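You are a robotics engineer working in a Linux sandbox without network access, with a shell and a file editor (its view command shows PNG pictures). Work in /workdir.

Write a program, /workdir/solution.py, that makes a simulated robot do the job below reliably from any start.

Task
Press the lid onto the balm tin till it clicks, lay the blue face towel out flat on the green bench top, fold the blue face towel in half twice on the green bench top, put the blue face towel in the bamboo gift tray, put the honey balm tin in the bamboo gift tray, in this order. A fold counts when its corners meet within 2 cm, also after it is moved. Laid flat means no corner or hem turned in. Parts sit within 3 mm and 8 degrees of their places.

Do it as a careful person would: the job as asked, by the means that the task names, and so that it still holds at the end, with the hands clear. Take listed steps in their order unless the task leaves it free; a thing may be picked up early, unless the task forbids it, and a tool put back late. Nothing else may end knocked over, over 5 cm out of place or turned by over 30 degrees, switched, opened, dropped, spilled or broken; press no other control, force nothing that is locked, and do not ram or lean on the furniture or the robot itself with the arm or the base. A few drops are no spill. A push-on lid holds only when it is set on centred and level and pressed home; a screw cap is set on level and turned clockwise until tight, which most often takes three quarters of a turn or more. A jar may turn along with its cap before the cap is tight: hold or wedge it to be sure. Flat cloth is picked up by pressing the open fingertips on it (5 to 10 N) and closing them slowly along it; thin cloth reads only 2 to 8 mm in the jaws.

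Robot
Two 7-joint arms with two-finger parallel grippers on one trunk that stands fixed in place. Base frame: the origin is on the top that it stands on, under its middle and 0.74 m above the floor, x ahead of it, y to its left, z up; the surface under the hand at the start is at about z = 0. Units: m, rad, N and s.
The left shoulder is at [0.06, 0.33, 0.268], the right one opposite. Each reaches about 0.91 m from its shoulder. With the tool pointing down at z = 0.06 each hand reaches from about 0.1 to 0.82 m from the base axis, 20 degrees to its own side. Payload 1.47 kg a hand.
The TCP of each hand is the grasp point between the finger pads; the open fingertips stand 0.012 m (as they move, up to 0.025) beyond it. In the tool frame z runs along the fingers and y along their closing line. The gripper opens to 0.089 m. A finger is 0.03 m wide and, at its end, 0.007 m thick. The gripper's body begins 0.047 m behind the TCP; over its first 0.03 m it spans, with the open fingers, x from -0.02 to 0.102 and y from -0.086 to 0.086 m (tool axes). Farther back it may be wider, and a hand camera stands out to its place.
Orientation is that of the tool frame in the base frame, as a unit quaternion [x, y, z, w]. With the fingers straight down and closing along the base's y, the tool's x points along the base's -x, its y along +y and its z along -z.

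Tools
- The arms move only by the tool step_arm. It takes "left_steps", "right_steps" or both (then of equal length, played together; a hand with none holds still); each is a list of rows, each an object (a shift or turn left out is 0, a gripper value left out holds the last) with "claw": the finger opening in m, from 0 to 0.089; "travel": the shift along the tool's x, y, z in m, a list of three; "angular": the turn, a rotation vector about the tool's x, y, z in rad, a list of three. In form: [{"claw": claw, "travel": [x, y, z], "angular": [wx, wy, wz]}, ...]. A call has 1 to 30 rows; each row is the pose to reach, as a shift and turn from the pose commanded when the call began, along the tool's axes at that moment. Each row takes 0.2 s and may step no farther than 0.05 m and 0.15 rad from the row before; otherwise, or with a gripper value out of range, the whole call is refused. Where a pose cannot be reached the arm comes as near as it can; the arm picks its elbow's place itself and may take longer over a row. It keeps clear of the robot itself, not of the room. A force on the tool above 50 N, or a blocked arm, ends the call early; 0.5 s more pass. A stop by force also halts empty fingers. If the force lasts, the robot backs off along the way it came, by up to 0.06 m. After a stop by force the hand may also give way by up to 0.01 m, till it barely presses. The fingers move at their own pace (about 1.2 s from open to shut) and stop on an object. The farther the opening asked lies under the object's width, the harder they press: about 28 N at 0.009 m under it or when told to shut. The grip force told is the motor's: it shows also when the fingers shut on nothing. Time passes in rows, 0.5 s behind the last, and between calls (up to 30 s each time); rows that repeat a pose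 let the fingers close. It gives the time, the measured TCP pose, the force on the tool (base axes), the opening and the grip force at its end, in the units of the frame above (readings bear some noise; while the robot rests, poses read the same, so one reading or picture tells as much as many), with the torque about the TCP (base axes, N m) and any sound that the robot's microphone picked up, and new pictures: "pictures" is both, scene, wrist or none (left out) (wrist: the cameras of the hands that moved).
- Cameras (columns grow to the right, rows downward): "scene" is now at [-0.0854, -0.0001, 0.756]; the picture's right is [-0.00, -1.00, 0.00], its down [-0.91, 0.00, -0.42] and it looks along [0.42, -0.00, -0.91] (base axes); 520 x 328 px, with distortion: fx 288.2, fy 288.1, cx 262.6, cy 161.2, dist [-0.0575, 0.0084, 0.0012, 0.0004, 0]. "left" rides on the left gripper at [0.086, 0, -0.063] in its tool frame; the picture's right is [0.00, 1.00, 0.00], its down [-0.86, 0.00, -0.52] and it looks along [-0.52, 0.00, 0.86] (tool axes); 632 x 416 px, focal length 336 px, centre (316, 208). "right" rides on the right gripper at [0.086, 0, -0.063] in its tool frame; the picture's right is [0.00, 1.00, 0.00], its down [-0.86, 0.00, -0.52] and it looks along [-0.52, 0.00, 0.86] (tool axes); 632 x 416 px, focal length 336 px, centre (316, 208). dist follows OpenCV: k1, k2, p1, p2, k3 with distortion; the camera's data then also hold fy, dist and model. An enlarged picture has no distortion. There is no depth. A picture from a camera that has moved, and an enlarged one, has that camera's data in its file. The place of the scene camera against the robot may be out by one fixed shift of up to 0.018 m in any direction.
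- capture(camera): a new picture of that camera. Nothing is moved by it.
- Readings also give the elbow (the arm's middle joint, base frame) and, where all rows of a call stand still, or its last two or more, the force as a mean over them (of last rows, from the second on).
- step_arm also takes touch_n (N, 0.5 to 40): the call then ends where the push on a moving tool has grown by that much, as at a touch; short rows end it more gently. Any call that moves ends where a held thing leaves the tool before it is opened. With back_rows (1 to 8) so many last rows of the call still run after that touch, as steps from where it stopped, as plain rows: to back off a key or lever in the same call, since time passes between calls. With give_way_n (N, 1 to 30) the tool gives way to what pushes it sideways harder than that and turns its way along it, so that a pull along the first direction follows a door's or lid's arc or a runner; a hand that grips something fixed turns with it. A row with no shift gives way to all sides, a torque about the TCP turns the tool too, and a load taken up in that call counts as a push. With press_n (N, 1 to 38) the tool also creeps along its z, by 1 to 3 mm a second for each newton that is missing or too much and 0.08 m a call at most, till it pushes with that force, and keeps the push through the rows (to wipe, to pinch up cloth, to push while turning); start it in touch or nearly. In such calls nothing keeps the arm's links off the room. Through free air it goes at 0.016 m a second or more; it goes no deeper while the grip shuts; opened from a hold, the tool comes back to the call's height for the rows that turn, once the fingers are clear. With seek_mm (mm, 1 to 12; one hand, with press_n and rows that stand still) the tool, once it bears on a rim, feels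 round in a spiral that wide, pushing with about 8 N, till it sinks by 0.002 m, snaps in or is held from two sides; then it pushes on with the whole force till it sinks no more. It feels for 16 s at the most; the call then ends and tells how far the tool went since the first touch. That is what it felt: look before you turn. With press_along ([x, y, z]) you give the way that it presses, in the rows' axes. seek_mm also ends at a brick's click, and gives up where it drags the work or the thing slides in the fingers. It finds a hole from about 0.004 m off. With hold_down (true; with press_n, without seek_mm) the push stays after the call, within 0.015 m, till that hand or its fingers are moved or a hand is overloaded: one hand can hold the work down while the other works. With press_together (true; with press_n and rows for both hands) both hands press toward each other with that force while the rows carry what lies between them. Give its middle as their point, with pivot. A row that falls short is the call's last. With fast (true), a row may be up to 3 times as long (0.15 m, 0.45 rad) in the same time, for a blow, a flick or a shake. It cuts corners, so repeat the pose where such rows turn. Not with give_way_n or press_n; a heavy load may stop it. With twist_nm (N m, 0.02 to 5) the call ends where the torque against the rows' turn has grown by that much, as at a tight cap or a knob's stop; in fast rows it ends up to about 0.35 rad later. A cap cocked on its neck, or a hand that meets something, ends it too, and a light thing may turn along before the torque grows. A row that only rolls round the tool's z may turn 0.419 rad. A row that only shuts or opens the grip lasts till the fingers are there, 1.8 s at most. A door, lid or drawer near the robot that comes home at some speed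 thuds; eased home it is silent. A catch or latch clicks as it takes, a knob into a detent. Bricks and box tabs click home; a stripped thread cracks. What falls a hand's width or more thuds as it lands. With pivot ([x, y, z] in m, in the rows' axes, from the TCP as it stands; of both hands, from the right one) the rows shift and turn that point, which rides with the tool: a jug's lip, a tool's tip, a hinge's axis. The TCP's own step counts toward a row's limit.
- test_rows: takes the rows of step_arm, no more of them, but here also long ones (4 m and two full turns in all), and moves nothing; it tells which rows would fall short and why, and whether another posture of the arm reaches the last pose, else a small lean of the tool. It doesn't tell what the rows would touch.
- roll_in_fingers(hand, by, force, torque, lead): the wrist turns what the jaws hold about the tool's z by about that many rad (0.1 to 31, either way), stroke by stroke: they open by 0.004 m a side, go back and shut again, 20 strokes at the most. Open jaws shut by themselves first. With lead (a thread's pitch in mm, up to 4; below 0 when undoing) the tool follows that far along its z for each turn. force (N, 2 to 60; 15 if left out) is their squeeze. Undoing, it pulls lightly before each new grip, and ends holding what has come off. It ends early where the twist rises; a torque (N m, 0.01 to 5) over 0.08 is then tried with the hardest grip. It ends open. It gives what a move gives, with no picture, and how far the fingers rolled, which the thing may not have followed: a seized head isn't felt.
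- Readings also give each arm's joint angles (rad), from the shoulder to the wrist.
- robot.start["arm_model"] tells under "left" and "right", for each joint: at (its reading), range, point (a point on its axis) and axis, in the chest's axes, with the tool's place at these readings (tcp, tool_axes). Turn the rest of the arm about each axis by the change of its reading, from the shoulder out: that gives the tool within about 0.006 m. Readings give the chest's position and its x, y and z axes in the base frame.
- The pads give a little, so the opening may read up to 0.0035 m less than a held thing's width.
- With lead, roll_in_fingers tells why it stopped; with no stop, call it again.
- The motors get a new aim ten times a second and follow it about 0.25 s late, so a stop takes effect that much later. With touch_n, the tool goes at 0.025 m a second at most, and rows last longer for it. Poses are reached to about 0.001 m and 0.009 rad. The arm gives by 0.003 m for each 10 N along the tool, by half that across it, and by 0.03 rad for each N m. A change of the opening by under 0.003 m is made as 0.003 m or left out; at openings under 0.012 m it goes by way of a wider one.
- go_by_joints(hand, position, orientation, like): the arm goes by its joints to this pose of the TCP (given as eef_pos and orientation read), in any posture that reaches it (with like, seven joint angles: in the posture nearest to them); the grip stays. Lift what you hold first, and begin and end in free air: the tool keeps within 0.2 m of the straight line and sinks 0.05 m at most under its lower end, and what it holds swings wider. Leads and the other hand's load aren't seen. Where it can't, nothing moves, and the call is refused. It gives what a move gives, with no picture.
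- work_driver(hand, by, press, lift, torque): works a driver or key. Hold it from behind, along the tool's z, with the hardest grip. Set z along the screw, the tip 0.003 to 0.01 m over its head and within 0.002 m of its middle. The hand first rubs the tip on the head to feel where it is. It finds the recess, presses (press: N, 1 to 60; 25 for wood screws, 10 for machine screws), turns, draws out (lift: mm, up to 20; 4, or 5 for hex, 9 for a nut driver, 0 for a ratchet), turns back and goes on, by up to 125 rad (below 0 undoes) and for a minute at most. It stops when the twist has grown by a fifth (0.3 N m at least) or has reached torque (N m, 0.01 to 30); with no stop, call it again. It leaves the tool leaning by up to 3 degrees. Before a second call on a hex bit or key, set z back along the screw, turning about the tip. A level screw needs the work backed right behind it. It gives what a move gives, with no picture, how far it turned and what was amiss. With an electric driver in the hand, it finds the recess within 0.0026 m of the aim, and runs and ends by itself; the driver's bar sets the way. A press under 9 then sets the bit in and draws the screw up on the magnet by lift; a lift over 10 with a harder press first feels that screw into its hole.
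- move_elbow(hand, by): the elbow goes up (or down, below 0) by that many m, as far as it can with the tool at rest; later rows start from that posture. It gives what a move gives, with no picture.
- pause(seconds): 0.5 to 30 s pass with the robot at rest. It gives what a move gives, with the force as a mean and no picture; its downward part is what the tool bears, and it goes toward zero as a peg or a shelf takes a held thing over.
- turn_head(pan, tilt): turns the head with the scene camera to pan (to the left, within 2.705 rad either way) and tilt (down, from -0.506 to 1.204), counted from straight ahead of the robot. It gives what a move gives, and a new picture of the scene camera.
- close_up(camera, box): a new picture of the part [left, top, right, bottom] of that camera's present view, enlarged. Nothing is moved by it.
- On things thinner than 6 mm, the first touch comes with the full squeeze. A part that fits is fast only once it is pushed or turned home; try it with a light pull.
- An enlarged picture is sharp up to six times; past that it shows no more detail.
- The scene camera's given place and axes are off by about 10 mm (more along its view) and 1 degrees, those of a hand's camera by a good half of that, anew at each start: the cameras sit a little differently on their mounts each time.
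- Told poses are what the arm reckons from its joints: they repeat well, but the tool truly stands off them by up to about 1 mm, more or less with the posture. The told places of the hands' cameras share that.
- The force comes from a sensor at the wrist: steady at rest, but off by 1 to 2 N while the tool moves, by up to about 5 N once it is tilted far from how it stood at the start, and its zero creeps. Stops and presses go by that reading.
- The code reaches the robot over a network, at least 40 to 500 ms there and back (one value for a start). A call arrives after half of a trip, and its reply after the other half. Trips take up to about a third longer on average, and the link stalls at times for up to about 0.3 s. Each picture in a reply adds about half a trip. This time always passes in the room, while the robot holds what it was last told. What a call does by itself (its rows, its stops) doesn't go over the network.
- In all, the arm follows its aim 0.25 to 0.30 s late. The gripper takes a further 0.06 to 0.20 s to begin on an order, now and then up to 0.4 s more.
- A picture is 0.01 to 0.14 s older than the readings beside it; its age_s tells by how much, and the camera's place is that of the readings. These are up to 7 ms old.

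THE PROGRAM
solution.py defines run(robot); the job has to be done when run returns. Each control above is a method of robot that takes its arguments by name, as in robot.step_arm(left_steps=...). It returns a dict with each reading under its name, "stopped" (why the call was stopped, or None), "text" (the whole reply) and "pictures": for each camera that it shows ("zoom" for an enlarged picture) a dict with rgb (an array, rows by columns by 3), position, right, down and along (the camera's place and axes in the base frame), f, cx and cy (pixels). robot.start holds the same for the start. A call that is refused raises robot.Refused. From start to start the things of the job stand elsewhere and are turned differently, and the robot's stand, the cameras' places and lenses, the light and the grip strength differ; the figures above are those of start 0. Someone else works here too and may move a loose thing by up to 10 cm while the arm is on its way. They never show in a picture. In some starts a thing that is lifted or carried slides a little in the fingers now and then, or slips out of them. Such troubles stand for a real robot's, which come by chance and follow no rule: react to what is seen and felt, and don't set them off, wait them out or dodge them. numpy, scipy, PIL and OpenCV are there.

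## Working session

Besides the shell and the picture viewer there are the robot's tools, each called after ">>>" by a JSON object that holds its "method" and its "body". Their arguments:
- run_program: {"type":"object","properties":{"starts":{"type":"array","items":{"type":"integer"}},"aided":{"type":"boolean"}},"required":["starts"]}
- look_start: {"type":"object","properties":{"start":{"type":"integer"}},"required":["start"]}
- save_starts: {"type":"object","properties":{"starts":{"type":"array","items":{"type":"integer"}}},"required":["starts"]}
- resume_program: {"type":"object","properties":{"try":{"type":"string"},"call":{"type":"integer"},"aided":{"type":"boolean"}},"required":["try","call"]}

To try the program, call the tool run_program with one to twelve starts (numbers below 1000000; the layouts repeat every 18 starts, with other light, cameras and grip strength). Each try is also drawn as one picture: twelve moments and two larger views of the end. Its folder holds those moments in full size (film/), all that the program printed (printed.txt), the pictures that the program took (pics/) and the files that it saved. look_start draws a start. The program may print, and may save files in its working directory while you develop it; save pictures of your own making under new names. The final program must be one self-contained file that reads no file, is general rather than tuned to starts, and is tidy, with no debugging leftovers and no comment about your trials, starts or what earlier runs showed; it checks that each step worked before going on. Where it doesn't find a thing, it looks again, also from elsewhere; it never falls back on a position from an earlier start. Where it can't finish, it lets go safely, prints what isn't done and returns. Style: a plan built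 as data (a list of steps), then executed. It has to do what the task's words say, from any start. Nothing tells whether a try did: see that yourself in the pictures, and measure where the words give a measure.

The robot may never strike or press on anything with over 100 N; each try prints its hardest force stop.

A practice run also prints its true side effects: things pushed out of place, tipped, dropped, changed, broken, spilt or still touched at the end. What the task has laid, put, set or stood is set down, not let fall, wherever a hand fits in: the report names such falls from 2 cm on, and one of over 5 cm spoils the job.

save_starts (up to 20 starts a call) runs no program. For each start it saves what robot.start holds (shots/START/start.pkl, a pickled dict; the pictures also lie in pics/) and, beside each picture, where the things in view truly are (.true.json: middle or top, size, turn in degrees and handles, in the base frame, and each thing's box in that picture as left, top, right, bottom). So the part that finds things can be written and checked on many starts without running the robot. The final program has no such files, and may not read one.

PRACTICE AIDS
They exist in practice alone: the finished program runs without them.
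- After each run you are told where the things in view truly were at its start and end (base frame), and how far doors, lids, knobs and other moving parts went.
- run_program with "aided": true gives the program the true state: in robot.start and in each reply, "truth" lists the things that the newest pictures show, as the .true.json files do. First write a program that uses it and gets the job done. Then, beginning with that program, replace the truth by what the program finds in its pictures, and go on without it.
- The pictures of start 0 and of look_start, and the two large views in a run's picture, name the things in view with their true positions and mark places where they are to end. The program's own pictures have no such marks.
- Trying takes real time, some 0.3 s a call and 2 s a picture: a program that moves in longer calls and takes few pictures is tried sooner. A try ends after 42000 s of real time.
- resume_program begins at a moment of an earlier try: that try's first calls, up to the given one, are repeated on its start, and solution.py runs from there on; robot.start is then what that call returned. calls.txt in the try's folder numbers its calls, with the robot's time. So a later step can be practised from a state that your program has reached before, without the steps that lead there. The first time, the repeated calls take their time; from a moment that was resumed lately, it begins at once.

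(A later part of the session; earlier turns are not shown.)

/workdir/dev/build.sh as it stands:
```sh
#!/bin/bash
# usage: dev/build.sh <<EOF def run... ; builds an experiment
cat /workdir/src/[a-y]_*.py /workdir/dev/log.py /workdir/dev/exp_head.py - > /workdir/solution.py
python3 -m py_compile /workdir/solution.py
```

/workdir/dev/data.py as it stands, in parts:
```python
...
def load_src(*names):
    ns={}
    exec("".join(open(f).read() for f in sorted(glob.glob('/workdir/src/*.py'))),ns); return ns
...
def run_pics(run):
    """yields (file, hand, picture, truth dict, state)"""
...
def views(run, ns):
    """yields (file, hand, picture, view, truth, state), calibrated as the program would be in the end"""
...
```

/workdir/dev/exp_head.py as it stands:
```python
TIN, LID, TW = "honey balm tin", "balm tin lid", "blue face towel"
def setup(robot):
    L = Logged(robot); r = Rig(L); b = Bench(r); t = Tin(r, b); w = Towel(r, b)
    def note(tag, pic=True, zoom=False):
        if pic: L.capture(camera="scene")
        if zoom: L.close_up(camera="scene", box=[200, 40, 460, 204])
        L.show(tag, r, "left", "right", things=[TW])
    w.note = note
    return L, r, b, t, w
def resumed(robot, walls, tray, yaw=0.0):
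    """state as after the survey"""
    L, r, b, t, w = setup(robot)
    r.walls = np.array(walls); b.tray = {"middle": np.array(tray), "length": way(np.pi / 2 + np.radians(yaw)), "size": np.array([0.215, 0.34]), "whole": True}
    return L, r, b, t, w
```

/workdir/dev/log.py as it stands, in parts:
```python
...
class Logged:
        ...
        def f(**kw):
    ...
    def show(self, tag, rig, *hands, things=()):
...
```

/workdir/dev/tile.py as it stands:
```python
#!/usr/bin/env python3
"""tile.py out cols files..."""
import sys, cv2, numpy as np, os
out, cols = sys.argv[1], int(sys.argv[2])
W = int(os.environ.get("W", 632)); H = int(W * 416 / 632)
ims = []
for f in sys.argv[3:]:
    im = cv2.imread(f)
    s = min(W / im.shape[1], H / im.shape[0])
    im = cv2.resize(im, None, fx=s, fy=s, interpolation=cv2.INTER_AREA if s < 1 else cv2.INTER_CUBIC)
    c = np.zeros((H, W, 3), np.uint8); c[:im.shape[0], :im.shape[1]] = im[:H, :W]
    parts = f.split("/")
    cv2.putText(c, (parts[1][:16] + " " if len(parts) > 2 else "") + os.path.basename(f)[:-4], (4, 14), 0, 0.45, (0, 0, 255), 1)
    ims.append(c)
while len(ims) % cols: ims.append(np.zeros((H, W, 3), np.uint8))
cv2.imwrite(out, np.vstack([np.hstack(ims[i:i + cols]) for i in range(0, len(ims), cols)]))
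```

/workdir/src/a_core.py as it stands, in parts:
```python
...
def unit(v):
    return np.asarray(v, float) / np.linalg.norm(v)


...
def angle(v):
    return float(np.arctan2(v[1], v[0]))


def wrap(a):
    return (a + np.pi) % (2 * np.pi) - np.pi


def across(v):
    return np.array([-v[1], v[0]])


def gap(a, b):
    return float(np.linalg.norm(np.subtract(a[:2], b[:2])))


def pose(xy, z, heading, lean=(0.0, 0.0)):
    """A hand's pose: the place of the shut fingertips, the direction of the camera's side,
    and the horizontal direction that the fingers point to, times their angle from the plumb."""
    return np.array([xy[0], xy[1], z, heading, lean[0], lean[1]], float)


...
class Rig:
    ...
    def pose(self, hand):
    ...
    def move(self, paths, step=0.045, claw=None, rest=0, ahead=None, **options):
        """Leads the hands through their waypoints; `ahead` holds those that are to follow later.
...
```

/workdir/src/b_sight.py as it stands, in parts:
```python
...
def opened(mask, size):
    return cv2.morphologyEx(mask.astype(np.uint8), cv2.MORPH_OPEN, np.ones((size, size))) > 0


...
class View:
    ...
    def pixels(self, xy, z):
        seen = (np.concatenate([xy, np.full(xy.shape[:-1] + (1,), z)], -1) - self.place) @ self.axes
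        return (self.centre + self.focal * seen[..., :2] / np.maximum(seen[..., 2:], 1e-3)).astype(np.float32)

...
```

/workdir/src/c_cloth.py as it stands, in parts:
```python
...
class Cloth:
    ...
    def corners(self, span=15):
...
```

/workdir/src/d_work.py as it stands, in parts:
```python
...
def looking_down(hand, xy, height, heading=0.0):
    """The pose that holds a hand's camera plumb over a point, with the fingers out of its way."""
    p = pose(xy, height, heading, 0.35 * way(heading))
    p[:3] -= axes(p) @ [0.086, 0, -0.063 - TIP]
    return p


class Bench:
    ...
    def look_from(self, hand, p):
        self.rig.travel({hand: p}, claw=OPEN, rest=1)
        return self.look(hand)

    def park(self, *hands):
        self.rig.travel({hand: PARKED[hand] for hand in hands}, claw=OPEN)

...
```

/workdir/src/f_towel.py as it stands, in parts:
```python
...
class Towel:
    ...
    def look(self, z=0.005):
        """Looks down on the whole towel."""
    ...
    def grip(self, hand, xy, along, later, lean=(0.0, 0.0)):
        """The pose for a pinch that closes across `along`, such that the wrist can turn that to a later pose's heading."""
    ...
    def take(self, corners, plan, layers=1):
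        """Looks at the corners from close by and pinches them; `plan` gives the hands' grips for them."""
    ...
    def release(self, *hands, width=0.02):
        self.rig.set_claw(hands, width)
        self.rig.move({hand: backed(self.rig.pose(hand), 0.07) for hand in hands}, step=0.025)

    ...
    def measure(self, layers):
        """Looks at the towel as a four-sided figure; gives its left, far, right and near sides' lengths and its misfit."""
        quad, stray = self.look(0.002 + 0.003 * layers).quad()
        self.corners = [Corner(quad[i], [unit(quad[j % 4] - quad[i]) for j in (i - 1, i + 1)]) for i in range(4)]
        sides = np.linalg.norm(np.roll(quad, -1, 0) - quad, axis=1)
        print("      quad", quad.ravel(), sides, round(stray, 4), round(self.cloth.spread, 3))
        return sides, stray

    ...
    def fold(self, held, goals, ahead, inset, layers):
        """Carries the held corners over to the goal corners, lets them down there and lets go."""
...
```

```bash
cd /workdir && ls -ld --time-style=full-iso runs/02[0-9]* runs/03*; for d in runs/022_*; do echo $d; tail -3 $d/printed.txt | cut -c1-100; done; sed -n 75,140p runs/032_start19/calls.txt | cut -c1-140
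```

```text
drwxr-xr-x 4 agent agent 4096 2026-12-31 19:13:48.030418167 +0000 runs/020_start11
drwxr-xr-x 4 agent agent 4096 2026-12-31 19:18:41.954427254 +0000 runs/021_start22
drwxr-xr-x 4 agent agent 4096 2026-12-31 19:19:15.490428291 +0000 runs/021_start24
drwxr-xr-x 4 agent agent 4096 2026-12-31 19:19:20.394428443 +0000 runs/021_start26
drwxr-xr-x 4 agent agent 4096 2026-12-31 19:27:06.630442858 +0000 runs/022_start22
drwxr-xr-x 4 agent agent 4096 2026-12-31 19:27:01.602442703 +0000 runs/022_start23
drwxr-xr-x 4 agent agent 4096 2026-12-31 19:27:12.938443053 +0000 runs/022_start24
drwxr-xr-x 4 agent agent 4096 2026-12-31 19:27:00.666442674 +0000 runs/022_start28
drwxr-xr-x 4 agent agent 4096 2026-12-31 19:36:38.638460544 +0000 runs/023_start19
drwxr-xr-x 4 agent agent 4096 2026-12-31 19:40:16.506467280 +0000 runs/024_start19
drwxr-xr-x 4 agent agent 4096 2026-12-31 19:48:10.694481942 +0000 runs/025_start19
drwxr-xr-x 4 agent agent 4096 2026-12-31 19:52:36.970490175 +0000 runs/026_start19
drwxr-xr-x 3 agent agent 4096 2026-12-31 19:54:00.198492748 +0000 runs/027_start19
drwxr-xr-x 4 agent agent 4096 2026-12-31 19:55:15.954495090 +0000 runs/028_start19
drwxr-xr-x 4 agent agent 4096 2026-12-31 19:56:18.510497025 +0000 runs/029_start19
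drwxr-xr-x 4 agent agent 4096 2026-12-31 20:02:07.410507812 +0000 runs/030_start19
drwxr-xr-x 4 agent agent 4096 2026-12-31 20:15:17.906532253 +0000 runs/031_start19
drwxr-xr-x 4 agent agent 4096 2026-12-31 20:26:18.074552665 +0000 runs/032_start19
runs/022_start22
      honey balm tin [0.253, 0.538, 0.013] tilt 0
      balm tin lid [0.253, 0.538, 0.022] tilt 0
{'place': array([0.252, 0.539, 0.029]), 'slope': array([ 0.016, -0.007]), 'doubt': np.float32(0.0168
runs/022_start23
      honey balm tin [0.316, 0.208, 0.013] tilt 0
      balm tin lid [0.316, 0.208, 0.022] tilt 0
{'place': array([0.316, 0.205, 0.03 ]), 'slope': array([ 0.016, -0.024]), 'doubt': np.float32(0.0032
runs/022_start24
  File "solution.py", line 243, in move
    raise Trouble(f"the {hand} hand fell short")
<run_path>.Trouble: the left hand fell short
runs/022_start28
      honey balm tin [0.314, 0.206, 0.013] tilt 0
      balm tin lid [0.314, 0.206, 0.022] tilt 0
{'place': array([0.314, 0.206, 0.029]), 'slope': array([0.041, 0.024]), 'doubt': np.float32(0.027063
75 154.5 s close_up
76 156.0 s step_arm
77 157.3 s step_arm
78 162.0 s step_arm
79 166.9 s step_arm
80 167.0 s capture
81 167.2 s close_up
82 171.0 s step_arm
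83 171.1 s capture
84 172.9 s step_arm
85 174.9 s step_arm
86 177.0 s step_arm
87 178.5 s step_arm
88 178.6 s capture
89 183.2 s step_arm
90 183.3 s capture
91 183.4 s capture
92 185.2 s step_arm
93 185.3 s capture
94 185.5 s close_up
95 186.9 s step_arm
96 188.1 s step_arm
97 190.6 s step_arm
98 190.8 s capture
99 191.0 s close_up
100 194.9 s step_arm
101 195.0 s capture
102 196.8 s step_arm
103 198.7 s step_arm
104 200.8 s step_arm
105 202.6 s step_arm
106 202.7 s capture
107 206.4 s step_arm
108 206.5 s capture
109 208.8 s step_arm
110 208.9 s capture
111 210.4 s step_arm
112 211.7 s step_arm
113 214.2 s step_arm
114 214.3 s capture
115 214.5 s capture
```

```bash
cd /workdir && W=630 dev/tile.py v/a.png 2 runs/032_start19/pics/{117_scene,118_zoom,122_right,123_zoom,125_left,139_left}.png
```

```text
(no output)
```

View /workdir/v/a.png

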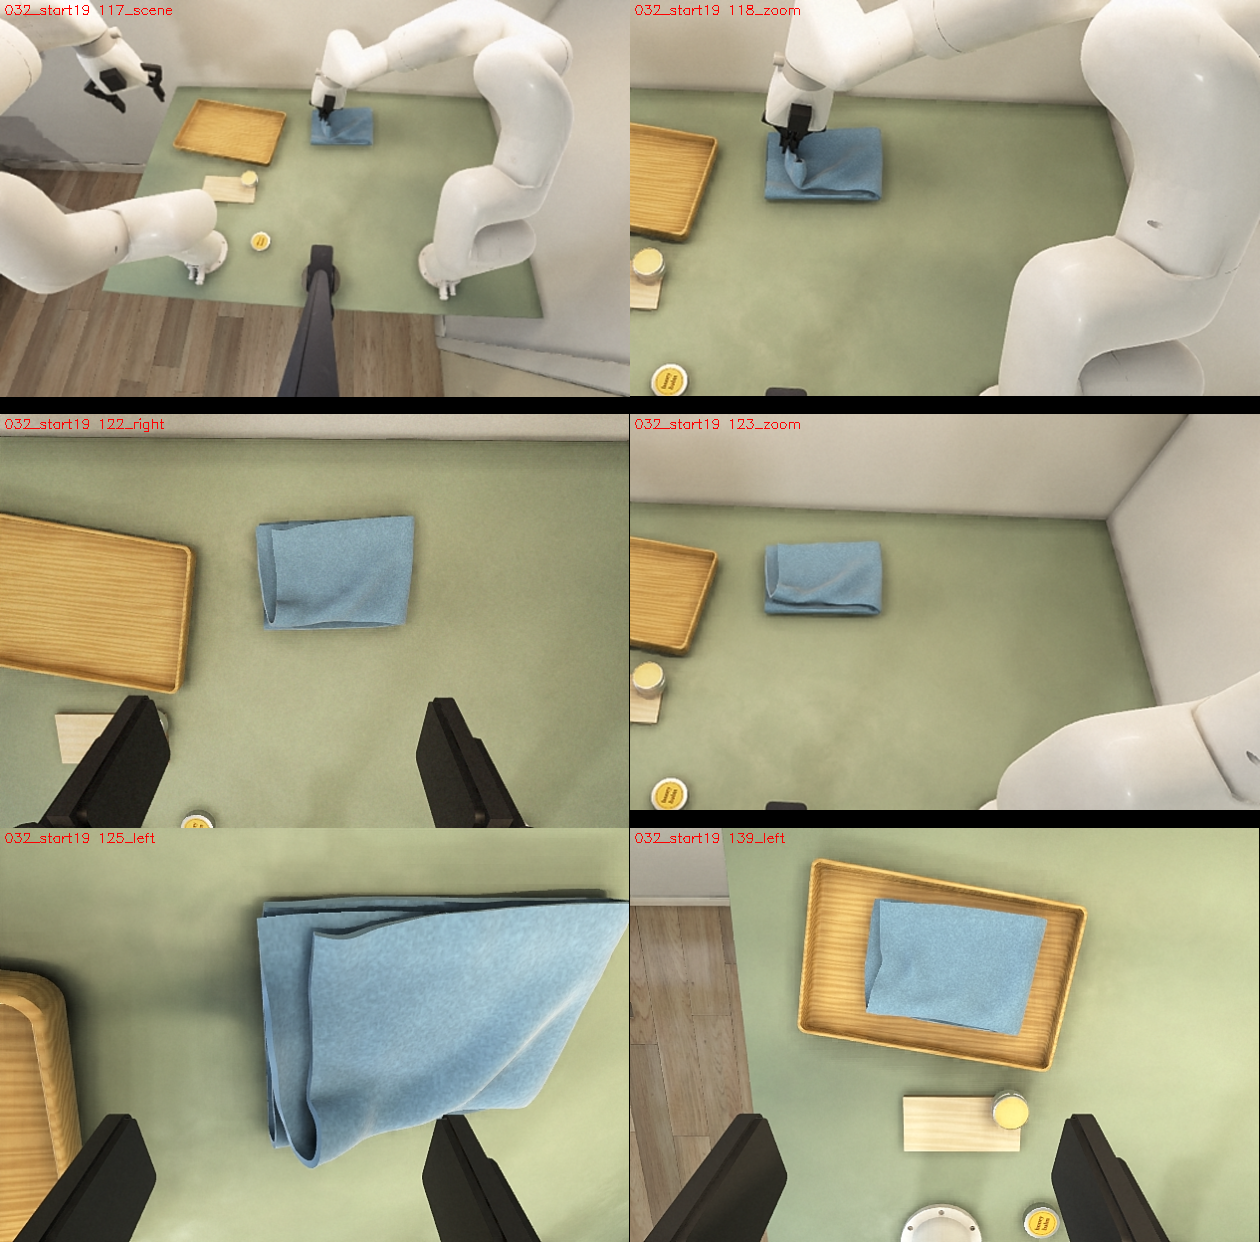

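```bash
cd /workdir && cat >> dev/exp_head.py <<'EOF'
def next_job():
    """pops the first line of the development queue"""
    import fcntl
    with open("/workdir/dev/queue.txt", "r+") as f:
        fcntl.flock(f, fcntl.LOCK_EX)
        lines = f.read().strip().split("\n"); f.seek(0); f.truncate(); f.write("\n".join(lines[1:]) + "\n")
    print("JOB", lines[0]); return eval(lines[0])
def offsets(L, tag=""):
    o = np.array(L.truths[TW]["own_corners"]); d = o[:, None] - o[None]
    print("   OFFS", tag, "mm rel A:", np.round(1000 * (o[1:] - np.r_[o[0, :2], 0])).astype(int).tolist(), "max h %.0f 3d %.0f" % (1000 * np.linalg.norm(d[..., :2], axis=-1).max(), 1000 * np.linalg.norm(d, axis=-1).max()), "top", L.truths[TW]["top_z"])
EOF
cat > dev/queue.txt <<'EOF'
dict(inset=0.03)
dict(inset=0.045, width=0.034, lean=0.25)
EOF
dev/build.sh <<'EOF'
def run(robot):
    J = next_job()
    L, r, b, t, w = resumed(robot,(0.693,-0.589),(0.476,0.336),-9); w.place=np.array([0.52,-0.13]); b.look("left")
    w.note = lambda *a, **k: None
    w.measure(2)
    near_left, far_left, far_right, near_right = w.corners
    along = unit(near_right.place - far_right.place); inset = J["inset"]; width = J.get("width", 0.043)
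    def plan(seen):
        c = seen["right"]; hem = max(c.edges, key=lambda e: e @ along); onto = across(hem) * np.sign(across(hem) @ c.inward)
        return {"right": (w.grip("right", c.place + inset * hem + (width / 2 - J.get("out", 0.007)) * onto, along, pose(far_left.place, 0, angle(along)), onto * J.get("lean", 0.155)), width)}
    held = w.take({"right": far_right}, plan, 2)
    L.capture(camera="right"); L.show("pinched", r, "right", things=[TW])
    ahead = unit(near_left.place + far_left.place - near_right.place - far_right.place)
    w.fold(held, {"right": far_left}, ahead, inset, 2)
    b.look_from("right", looking_down("right", (0.52, 0.0), 0.25)); L.show("folded", r, "right", things=[TW]); offsets(L)
EOF
```

```text
(no output)
```

>>> {"method": "resume_program", "body": {"try": "032_start19", "call": 81, "aided": true}}

```text
start 19: the program ran to its end; ended at 194 s after 17 calls; force stops 0; side effects: none; picture: runs/033_start19/film.png
truly, at the start (base frame, m): balm tin lid middle [0.097, 0.176, 0.006], turned -11.0 degrees; blue face towel middle [0.435, -0.24, 0.02], its own corners [[0.42, -0.137, 0.019], [0.509, -0.172, 0.003], [0.487, -0.183, 0.029], [0.297, -0.32, 0.003]], 26% lying open; green bench top top [0.314, 0.005, 0.0], turned -90.0 degrees; bamboo gift tray inside top [0.475, 0.335, 0.005], turned -9.0 degrees; honey balm tin middle [0.286, 0.235, 0.022], turned 45.0 degrees; bamboo gift tray middle [0.475, 0.335, 0.014], turned -9.0 degrees; balm board middle [0.257, 0.3, 0.005], turned -90.0 degrees
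truly, at the end (base frame, m): balm tin lid middle [0.097, 0.176, 0.006], turned -11.0 degrees; blue face towel middle [0.518, -0.033, 0.012], its own corners [[0.585, 0.076, 0.008], [0.572, 0.072, 0.009], [0.579, 0.077, 0.014], [0.582, 0.06, 0.02]], 27% lying open; green bench top top [0.314, 0.005, 0.0], turned -90.0 degrees; bamboo gift tray inside top [0.475, 0.335, 0.005], turned -9.0 degrees; honey balm tin middle [0.286, 0.235, 0.022], turned 45.0 degrees; bamboo gift tray middle [0.475, 0.335, 0.014], turned -9.0 degrees; balm board middle [0.257, 0.3, 0.005], turned -90.0 degrees
JOB dict(inset=0.03)
      quad [ 0.439  0.07   0.589  0.073  0.601 -0.345  0.458 -0.343] [0.15  0.418 0.144 0.414] 0.0049 0.505
      sight right [ 0.601 -0.345] [(array([ 0.601, -0.344]), array([ 91., 180.]))]
[10] t=182.4 real=42 pinched | r [ 0.573 -0.328  0.006 -0.01   0.001  0.156] F[-0.6, 2.5, 8.9] w=0.0105 g=24.4
      own [[0.587, 0.063, 0.009], [0.575, 0.06, 0.01], [0.595, -0.332, 0.03], [0.592, -0.333, 0.017]] open 0.5 top 0.03
      sight right [0.59  0.058] [(array([0.591, 0.062]), array([-179.,  -86.]))]
[17] t=194.0 real=91 folded | r [ 0.47  -0.     0.139  0.     0.352  0.004] F[-0.2, 0.3, -0.1] w=0.0888 g=0.0
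      own [[0.585, 0.076, 0.008], [0.572, 0.072, 0.009], [0.579, 0.077, 0.014], [0.582, 0.06, 0.02]] open 0.27 top 0.04
   OFFS  mm rel A: [[-13, -4, 9], [-6, 1, 14], [-3, -16, 20]] max h 17 3d 20 top 0.04
```

>>> {"method": "resume_program", "body": {"try": "032_start19", "call": 81, "aided": true}}

```text
start 19: the program ran to its end; ended at 195 s after 17 calls; force stops 0; side effects: none; picture: runs/034_start19/film.png
truly, at the start (base frame, m): balm tin lid middle [0.097, 0.176, 0.006], turned -11.0 degrees; blue face towel middle [0.435, -0.24, 0.02], its own corners [[0.42, -0.137, 0.019], [0.509, -0.172, 0.003], [0.487, -0.183, 0.029], [0.297, -0.32, 0.003]], 26% lying open; green bench top top [0.314, 0.005, 0.0], turned -90.0 degrees; bamboo gift tray inside top [0.475, 0.335, 0.005], turned -9.0 degrees; honey balm tin middle [0.286, 0.235, 0.022], turned 45.0 degrees; bamboo gift tray middle [0.475, 0.335, 0.014], turned -9.0 degrees; balm board middle [0.257, 0.3, 0.005], turned -90.0 degrees
truly, at the end (base frame, m): balm tin lid middle [0.097, 0.176, 0.006], turned -11.0 degrees; blue face towel middle [0.515, -0.04, 0.012], its own corners [[0.585, 0.071, 0.008], [0.572, 0.067, 0.009], [0.581, 0.063, 0.013], [0.582, 0.046, 0.022]], 27% lying open; green bench top top [0.314, 0.005, 0.0], turned -90.0 degrees; bamboo gift tray inside top [0.475, 0.335, 0.005], turned -9.0 degrees; honey balm tin middle [0.286, 0.235, 0.022], turned 45.0 degrees; bamboo gift tray middle [0.475, 0.335, 0.014], turned -9.0 degrees; balm board middle [0.257, 0.3, 0.005], turned -90.0 degrees
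JOB dict(inset=0.045, width=0.034, lean=0.25)
      quad [ 0.439  0.07   0.589  0.073  0.601 -0.345  0.458 -0.343] [0.15  0.418 0.143 0.414] 0.0049 0.505
      sight right [ 0.601 -0.345] [(array([ 0.6  , -0.344]), array([ 91., 179.]))]
[10] t=182.3 real=37 pinched | r [ 0.559 -0.335  0.006 -0.016  0.014  0.251] F[0.4, -1.3, 8.9] w=0.0063 g=19.3
      own [[0.585, 0.069, 0.009], [0.573, 0.065, 0.01], [0.599, -0.343, 0.022], [0.597, -0.342, 0.01]] open 0.51 top 0.022
      sight right [0.59  0.058] [(array([0.588, 0.068]), array([-179.,  -85.]))]
[17] t=194.5 real=89 folded | r [ 0.469 -0.001  0.138  0.002  0.352 -0.002] F[-0.1, 0.1, -0.3] w=0.0888 g=0.1
      own [[0.585, 0.071, 0.008], [0.572, 0.067, 0.009], [0.581, 0.063, 0.013], [0.582, 0.046, 0.022]] open 0.27 top 0.043
   OFFS  mm rel A: [[-13, -4, 9], [-4, -8, 13], [-3, -25, 22]] max h 25 3d 29 top 0.043
```

```bash
cd /workdir; ls -ld --time-style=full-iso runs/03[3-9]*
```

```text
drwxr-xr-x 4 agent agent 4096 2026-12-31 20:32:48.114564725 +0000 runs/033_start19
drwxr-xr-x 4 agent agent 4096 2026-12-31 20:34:35.522568046 +0000 runs/034_start19
```

```bash
cd /workdir && cat > dev/queue.txt <<'EOF'
dict(z=0.058, carry=0.25, drop=0.25)
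dict(z=0.058, carry=0.0, drop=0.0, width=0.043, lean=0.3, inset=0.05)
EOF
dev/build.sh <<'EOF'
def run(robot):
    J = next_job()
    L, r, b, t, w = resumed(robot,(0.693,-0.589),(0.476,0.336),-9); w.place=np.array([0.52,-0.03]); b.look("left")
    w.note = lambda *a, **k: None
    w.measure(4); b.park("right")
    near_left, far_left, far_right, near_right = w.corners
    tray = b.tray
    along = unit(near_left.place - far_left.place); inset = J.get("inset", 0.06); width = J.get("width", 0.053)
    def plan(seen):
        c = seen["left"]; hem = max(c.edges, key=lambda e: e @ along); onto = across(hem) * np.sign(across(hem) @ c.inward)
        return {"left": (w.grip("left", c.place + inset * hem + (width / 2 - J.get("out", 0.007)) * onto, along, pose(tray["middle"], 0, angle(along)), onto * J.get("lean", 0.25)), width)}
    w.take({"left": far_left}, plan, 4)
    L.capture(camera="left"); L.show("pinched", r, "left", things=[TW])
    held = r.pose("left")
    ahead = unit(near_left.place + far_left.place - near_right.place - far_right.place)
    heading = held[3] + wrap(angle(tray["length"]) - angle(ahead))
    aside = (gap(near_left.place, far_left.place) / 2 - inset) * -across(tray["length"])
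    def over(by, z, lean):
        return pose(tray["middle"] + aside + (by - tray["size"][1] / 2) * tray["length"], z, heading, -lean * tray["length"])
    z, c = J["z"], J["carry"]
    r.move({"left": [pose(held[:2] + 0.015 * ahead, 0.04, held[3], -c * ahead), over(-0.03, z, c), over(0.12, z, c)]}, step=0.025)
    L.capture(camera="scene"); L.show("over rim", r, "left", things=[TW])
    r.move({"left": [over(0.17, 0.04, J["drop"]), over(0.21, 0.025, J["drop"])]}, step=0.02)
    L.capture(camera="left"); L.show("down", r, "left", things=[TW])
    w.release("left", width=0.035)
    b.look_from("left", looking_down("left", (0.5, 0.35), 0.3)); L.show("packed", r, "left", things=[TW]); offsets(L)
EOF
tail -1 runs/033_start19/calls.txt
```

```text
98 194.1 s capture
```

>>> {"method": "resume_program", "body": {"try": "033_start19", "call": 98, "aided": true}}

```text
start 19: the program ran to its end; ended at 223 s after 19 calls; force stops 0; side effects: none; picture: runs/035_start19/film.png
truly, at the start (base frame, m): balm tin lid middle [0.097, 0.176, 0.006], turned -11.0 degrees; blue face towel middle [0.435, -0.24, 0.02], its own corners [[0.42, -0.137, 0.019], [0.509, -0.172, 0.003], [0.487, -0.183, 0.029], [0.297, -0.32, 0.003]], 26% lying open; green bench top top [0.314, 0.005, 0.0], turned -90.0 degrees; bamboo gift tray inside top [0.475, 0.335, 0.005], turned -9.0 degrees; honey balm tin middle [0.286, 0.235, 0.022], turned 45.0 degrees; bamboo gift tray middle [0.475, 0.335, 0.014], turned -9.0 degrees; balm board middle [0.257, 0.3, 0.005], turned -90.0 degrees
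truly, at the end (base frame, m): balm tin lid middle [0.097, 0.176, 0.006], turned -11.0 degrees; blue face towel middle [0.482, 0.301, 0.017], its own corners [[0.557, 0.402, 0.01], [0.542, 0.403, 0.014], [0.547, 0.406, 0.018], [0.552, 0.391, 0.026]], 26% lying open; green bench top top [0.314, 0.005, 0.0], turned -90.0 degrees; bamboo gift tray inside top [0.475, 0.335, 0.005], turned -9.0 degrees; honey balm tin middle [0.286, 0.235, 0.022], turned 45.0 degrees; bamboo gift tray middle [0.475, 0.335, 0.014], turned -9.0 degrees; balm board middle [0.257, 0.3, 0.005], turned -90.0 degrees
JOB dict(z=0.058, carry=0.25, drop=0.25)
      quad [ 0.441  0.063  0.588  0.074  0.608 -0.134  0.454 -0.141] [0.148 0.21  0.154 0.205] 0.0064 0.258
      sight left [0.588 0.074] [(array([0.586, 0.078]), array([-176.,  -84.]))]
[11] t=211.8 real=39 pinched | l [ 0.529  0.053  0.01   0.071  0.029 -0.258] F[0.0, -2.9, 9.7] w=0.0123 g=25.7
      own [[0.575, 0.084, 0.01], [0.561, 0.078, 0.018], [0.569, 0.07, 0.048], [0.571, 0.055, 0.046]] open 0.25 top 0.048
[13] t=215.3 real=63 over rim | l [ 0.479  0.287  0.053 -0.159 -0.05  -0.241] F[-0.2, -0.4, -0.4] w=0.0111 g=22.5
      own [[0.529, 0.309, 0.053], [0.515, 0.305, 0.062], [0.523, 0.291, 0.092], [0.519, 0.274, 0.089]] open 0.22 top 0.092
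[15] t=217.4 real=77 down | l [ 0.497  0.374  0.026 -0.168 -0.035 -0.248] F[-0.2, -0.7, 0.3] w=0.0111 g=22.6
      own [[0.546, 0.395, 0.023], [0.531, 0.391, 0.033], [0.54, 0.378, 0.064], [0.536, 0.362, 0.062]] open 0.24 top 0.064
[19] t=222.7 real=90 packed | l [ 0.449  0.349  0.188 -0.004  0.35  -0.001] F[0.3, -0.2, 0.1] w=0.0888 g=0.1
      own [[0.557, 0.402, 0.01], [0.542, 0.403, 0.014], [0.547, 0.406, 0.018], [0.552, 0.391, 0.026]] open 0.26 top 0.044
   OFFS  mm rel A: [[-15, 1, 14], [-10, 4, 18], [-5, -11, 26]] max h 16 3d 20 top 0.044
```

>>> {"method": "resume_program", "body": {"try": "033_start19", "call": 98, "aided": true}}

```text
start 19: the program ran to its end; ended at 224 s after 19 calls; force stops 0; side effects: none; picture: runs/036_start19/film.png
truly, at the start (base frame, m): balm tin lid middle [0.097, 0.176, 0.006], turned -11.0 degrees; blue face towel middle [0.435, -0.24, 0.02], its own corners [[0.42, -0.137, 0.019], [0.509, -0.172, 0.003], [0.487, -0.183, 0.029], [0.297, -0.32, 0.003]], 26% lying open; green bench top top [0.314, 0.005, 0.0], turned -90.0 degrees; bamboo gift tray inside top [0.475, 0.335, 0.005], turned -9.0 degrees; honey balm tin middle [0.286, 0.235, 0.022], turned 45.0 degrees; bamboo gift tray middle [0.475, 0.335, 0.014], turned -9.0 degrees; balm board middle [0.257, 0.3, 0.005], turned -90.0 degrees
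truly, at the end (base frame, m): balm tin lid middle [0.097, 0.176, 0.006], turned -11.0 degrees; blue face towel middle [0.479, 0.287, 0.017], its own corners [[0.556, 0.382, 0.01], [0.542, 0.385, 0.014], [0.549, 0.391, 0.019], [0.551, 0.377, 0.026]], 26% lying open; green bench top top [0.314, 0.005, 0.0], turned -90.0 degrees; bamboo gift tray inside top [0.475, 0.335, 0.005], turned -9.0 degrees; honey balm tin middle [0.286, 0.235, 0.022], turned 45.0 degrees; bamboo gift tray middle [0.475, 0.335, 0.014], turned -9.0 degrees; balm board middle [0.257, 0.3, 0.005], turned -90.0 degrees
JOB dict(z=0.058, carry=0.0, drop=0.0, width=0.043, lean=0.3, inset=0.05)
      quad [ 0.441  0.063  0.588  0.075  0.608 -0.134  0.455 -0.14 ] [0.148 0.21  0.154 0.204] 0.0062 0.258
      sight left [0.588 0.075] [(array([0.587, 0.08 ]), array([-176.,  -84.]))]
[11] t=212.6 real=40 pinched | l [ 0.54   0.06   0.012  0.081  0.029 -0.306] F[0.7, -2.4, 9.3] w=0.0096 g=25.1
      own [[0.583, 0.08, 0.008], [0.57, 0.074, 0.013], [0.578, 0.078, 0.026], [0.578, 0.067, 0.03]] open 0.25 top 0.039
[13] t=216.1 real=62 over rim | l [ 0.49   0.286  0.053 -0.158 -0.014  0.003] F[-0.2, -0.5, -0.3] w=0.0084 g=21.4
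      own [[0.537, 0.293, 0.05], [0.523, 0.287, 0.056], [0.528, 0.286, 0.073], [0.526, 0.275, 0.073]] open 0.22 top 0.073
[15] t=218.1 real=76 down | l [ 0.506  0.371  0.027 -0.158  0.006 -0.003] F[-0.2, -1.1, 1.8] w=0.0084 g=21.7
      own [[0.554, 0.379, 0.02], [0.539, 0.375, 0.029], [0.544, 0.373, 0.048], [0.542, 0.364, 0.047]] open 0.25 top 0.048
[19] t=223.6 real=91 packed | l [0.449 0.35  0.188 0.    0.35  0.004] F[-0.1, -0.1, -0.1] w=0.0888 g=0.1
      own [[0.556, 0.382, 0.01], [0.542, 0.385, 0.014], [0.549, 0.391, 0.019], [0.551, 0.377, 0.026]] open 0.26 top 0.044
   OFFS  mm rel A: [[-14, 3, 14], [-7, 9, 19], [-5, -5, 26]] max h 14 3d 17 top 0.044
```

```bash
cd /workdir && cat > dev/corners.py <<'EOF'
import sys; sys.path.insert(0,'/workdir/dev')
from data import *
ns=load_src()
run=sys.argv[1]; want=sys.argv[2:]
for f,h,p,v,T,st in views(run,ns):
    n=os.path.basename(f)[:3]
    if want and n not in want: continue
    im=p['rgb'][...,::-1].copy()
    tw=T.get('blue face towel')
    c=ns['find_cloth'](v,0.005)
    if c:
        for q in v.pixels(c.points,0.005): cv2.circle(im,tuple(int(round(x)) for x in q),0,(0,255,255),1)
        for k in c.corners(): cv2.circle(im,tuple(int(round(x)) for x in v.pixels(k.place,0.005)),4,(255,0,255),1)
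    for o in tw['own_corners']:
        q=v.pixels(np.array(o[:2]),o[2]); cv2.drawMarker(im,tuple(int(round(x)) for x in np.clip(q,-50,900)),(0,0,255),cv2.MARKER_CROSS,9,1)
    print(n,h,np.round(v.place,3),np.round(ns['mount_error'](np.median(v.tips,axis=0)),4))
    cv2.imwrite(f'v/c_{n}.png',im)
EOF
python3 dev/corners.py runs/032_start19 083 084 093 094 106 115 && W=630 dev/tile.py v/a.png 2 v/c_{083,084,093,094,106,115}.png
```

```text
083 left [ 0.291 -0.035  0.169] [ 0.0084 -0.0007  0.0029  0.0002  0.0017 -0.003 ]
084 right [ 0.312 -0.225  0.176] [ 0.0075 -0.0018 -0.0066  0.0004  0.0009 -0.0058]
093 left [ 0.503 -0.032  0.12 ] [ 0.0084 -0.0007  0.0029  0.0002  0.0017 -0.003 ]
094 right [ 0.52  -0.227  0.127] [ 0.0075 -0.0018 -0.0066  0.0004  0.0009 -0.0058]
106 right [ 0.631 -0.365  0.172] [ 0.0075 -0.0018 -0.0066  0.0004  0.0009 -0.0058]
115 right [ 0.623 -0.045  0.133] [ 0.0075 -0.0018 -0.0066  0.0004  0.0009 -0.0058]
```

View /workdir/v/a.png

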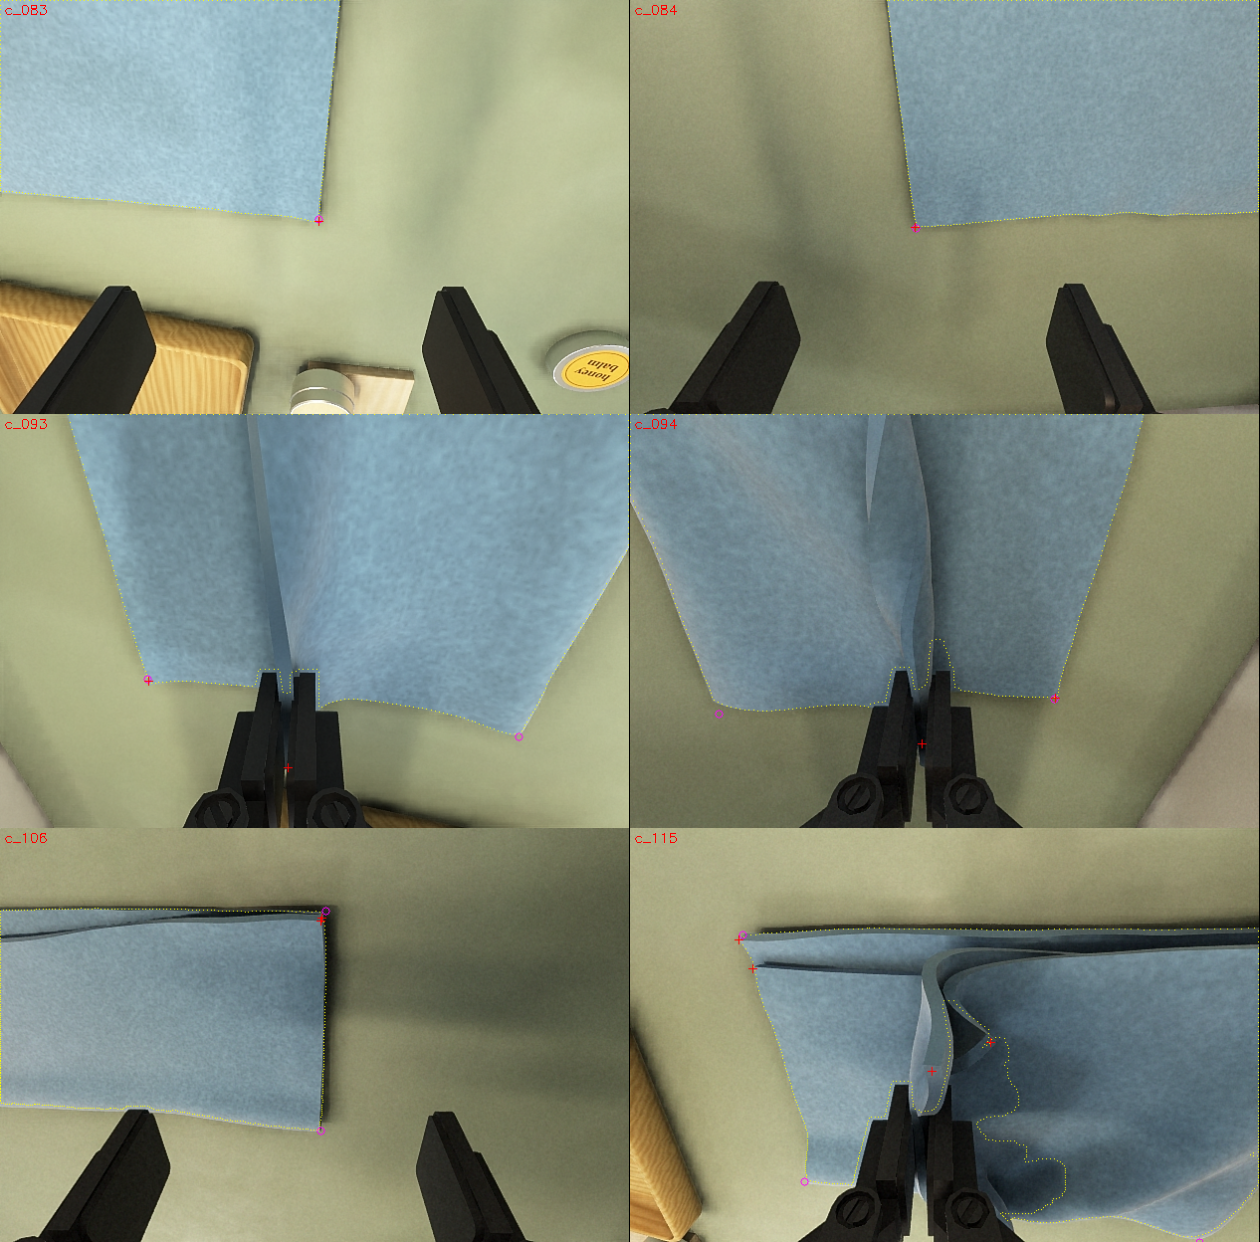

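```bash
cd /workdir && cat > /tmp/t.py <<'EOF'
import sys; sys.path.insert(0,'/workdir/dev')
from data import *
np.set_printoptions(precision=4,suppress=True,linewidth=200)
ns=load_src()
for run in ['runs/032_start19','runs/031_start19']:
  for f,h,p,T,st in run_pics(run):
    if h in('left','right'):
        s=ns['find_fingertips'](p)
        print(os.path.basename(f), None if s is None else (s.ravel(), ns['mount_error'](s)))
for f,h,p,v,T,st in views('runs/032_start19',ns):
    if os.path.basename(f)[:3] in ('083','093'):
        c=ns['find_cloth'](v,0.005); print([k.place for k in c.corners()], T['blue face towel']['own_corners'], p['position'], p.get('age_s'))
EOF
python3 /tmp/t.py
```

```text
076_right.png (array([-0.5294,  0.2232,  0.3852,  0.2291]), array([ 0.0075, -0.0018, -0.0066,  0.0004,  0.0009, -0.0058]))
077_left.png (array([-0.59  ,  0.2358,  0.4135,  0.238 ]), array([ 0.0084, -0.0007,  0.0029,  0.0002,  0.0018, -0.0024]))
079_right.png (array([-0.5294,  0.2232,  0.3852,  0.2291]), array([ 0.0075, -0.0018, -0.0066,  0.0004,  0.0009, -0.0058]))
083_left.png (array([-0.9041,  0.2147,  0.4135,  0.2379]), array([ 0.0179,  0.0052,  0.0263, -0.0006,  0.0011, -0.0168]))
084_right.png (array([-0.5298,  0.2231,  0.3852,  0.2291]), array([ 0.0075, -0.0018, -0.0066,  0.0004,  0.0009, -0.0059]))
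093_left.png None
094_right.png None
103_right.png (array([-0.5298,  0.2232,  0.3852,  0.2291]), array([ 0.0075, -0.0018, -0.0066,  0.0004,  0.0009, -0.0058]))
106_right.png (array([-0.5298,  0.2233,  0.3852,  0.2291]), array([ 0.0075, -0.0018, -0.0065,  0.0004,  0.0009, -0.0057]))
115_right.png None
122_right.png (array([-0.529 ,  0.2231,  0.3845,  0.2291]), array([ 0.0075, -0.0019, -0.0067,  0.0004,  0.0009, -0.0059]))
125_left.png None
139_left.png (array([-0.5844,  0.235 ,  0.4105,  0.2379]), array([ 0.0083, -0.0009,  0.0021,  0.0002,  0.0017, -0.003 ]))
047_right.png (array([-0.5294,  0.2232,  0.3852,  0.2291]), array([ 0.0075, -0.0018, -0.0066,  0.0004,  0.0009, -0.0058]))
048_left.png (array([-0.5884,  0.2379,  0.4135,  0.238 ]), array([ 0.0083, -0.0009,  0.0027,  0.0002,  0.0023, -0.0006]))
051_right.png (array([-0.5294,  0.2232,  0.3852,  0.2291]), array([ 0.0075, -0.0018, -0.0066,  0.0004,  0.0009, -0.0058]))
054_left.png (array([-0.5873,  0.238 ,  0.4131,  0.238 ]), array([ 0.0083, -0.0009,  0.0026,  0.0002,  0.0023, -0.0005]))
055_right.png (array([-0.5295,  0.2232,  0.377 ,  0.2292]), array([ 0.008 , -0.0021, -0.0076,  0.0004,  0.001 , -0.006 ]))
074_right.png (array([-0.5294,  0.2232,  0.3852,  0.2291]), array([ 0.0075, -0.0018, -0.0066,  0.0004,  0.0009, -0.0058]))
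078_left.png (array([-0.5824,  0.2357,  0.4135,  0.238 ]), array([ 0.0081, -0.0009,  0.0022,  0.0002,  0.0018, -0.0025]))
079_right.png None
096_right.png (array([-0.5283,  0.2231,  0.3841,  0.229 ]), array([ 0.0075, -0.0019, -0.0069,  0.0004,  0.0009, -0.0058]))
098_left.png (array([-0.5817,  0.2323,  0.4109,  0.2379]), array([ 0.0082, -0.0008,  0.0018,  0.0002,  0.0011, -0.0053]))
099_right.png None
116_right.png (array([-0.5283,  0.2231,  0.3841,  0.229 ]), array([ 0.0075, -0.0019, -0.0069,  0.0004,  0.0009, -0.0058]))
119_left.png (array([-0.5869,  0.235 ,  0.4135,  0.238 ]), array([ 0.0082, -0.0008,  0.0026,  0.0002,  0.0017, -0.0031]))
120_right.png None
[array([0.2983, 0.0731])] [[0.594, 0.071, 0.009], [0.298, 0.074, 0.006], [0.313, -0.343, 0.003], [0.6, -0.339, 0.006]] [ 0.2989 -0.0352  0.1723] 0.112
[array([0.5869, 0.0776]), array([0.4112, 0.0891])] [[0.584, 0.075, 0.009], [0.513, 0.069, 0.049], [0.525, -0.339, 0.035], [0.593, -0.342, 0.007]] [ 0.5113 -0.0322  0.1234] 0.093
```

```bash
cd /workdir && cat > /tmp/t.py <<'EOF'
import sys; sys.path.insert(0,'/workdir/dev')
from data import *
np.set_printoptions(precision=4,suppress=True,linewidth=200)
ns=load_src(); opened=ns['opened']
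old=ns['finger_mask']
def new(rgb):
    soft = cv2.GaussianBlur(rgb.astype(np.float32), (0, 0), 0.7)
    grey = soft.mean(2)
    dark, light = np.percentile(grey[-40:], 6), np.median(grey[:len(grey) * 3 // 4])
    colour = cv2.GaussianBlur(soft - grey[..., None], (0, 0), 1.0)
    black = np.median(colour[-40:][grey[-40:] < dark + 8], axis=0)
    score = grey + K * np.linalg.norm(colour - black, axis=2)
    _, labels = cv2.connectedComponents(opened(score < dark + T0 * (light - dark), 5).astype(np.uint8))
    return np.isin(labels, labels[-1]) & (labels > 0)
runs=sorted(glob.glob('runs/02[0-6]*')+glob.glob('runs/03[0-6]*'))
data={}
for run in runs:
    for f,h,p,T,st in run_pics(run):
        if h in('left','right') and (st is None or st['state'].get(h+'_width',0.089)>0.088):
            data.setdefault((run.split('start')[1],h),[]).append((f,p))
for name,fn,K,T0 in (('old',old,0,0),('new',new,1.0,0.4),('new',new,2.0,0.45),('new',new,3.0,0.5)):
    ns['finger_mask']=fn; n=bad=none=0; errs=[]; B=[]
    for key,P in data.items():
        S=[(f,ns['find_fingertips'](p)) for f,p in P]
        ok=[s for f,s in S if s is not None]
        if len(ok)<3: continue
        m=np.median(ok,axis=0)
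        for f,s in S:
            n+=1
            if s is None: none+=1; continue
            e=np.abs(s-m).max(); errs.append(e)
            if e>0.012: bad+=1; B.append((f[5:],round(e,3)))
    print(name,K,T0,n,'none',none,'bad',bad,'med',np.median(errs),np.percentile(errs,90),B)
EOF
python3 /tmp/t.py
```

```text
old 0 0 167 none 32 bad 1 med 0.0009783431466927617 0.0029005108179422923 [('032_start19/pics/083_left.png', np.float64(0.317))]
new 1.0 0.4 167 none 20 bad 1 med 0.0010907021592742039 0.002979566914558751 [('021_start22/pics/020_left.png', np.float64(0.46))]
new 2.0 0.45 167 none 20 bad 1 med 0.0017505815775143985 0.003064206170781003 [('022_start28/pics/038_left.png', np.float64(0.327))]
new 3.0 0.5 167 none 20 bad 4 med 0.0021669143140168323 0.004190209682243651 [('021_start24/pics/012_left.png', np.float64(0.013)), ('021_start24/pics/015_left.png', np.float64(0.012)), ('022_start24/pics/012_left.png', np.float64(0.013)), ('022_start24/pics/015_left.png', np.float64(0.013))]
```

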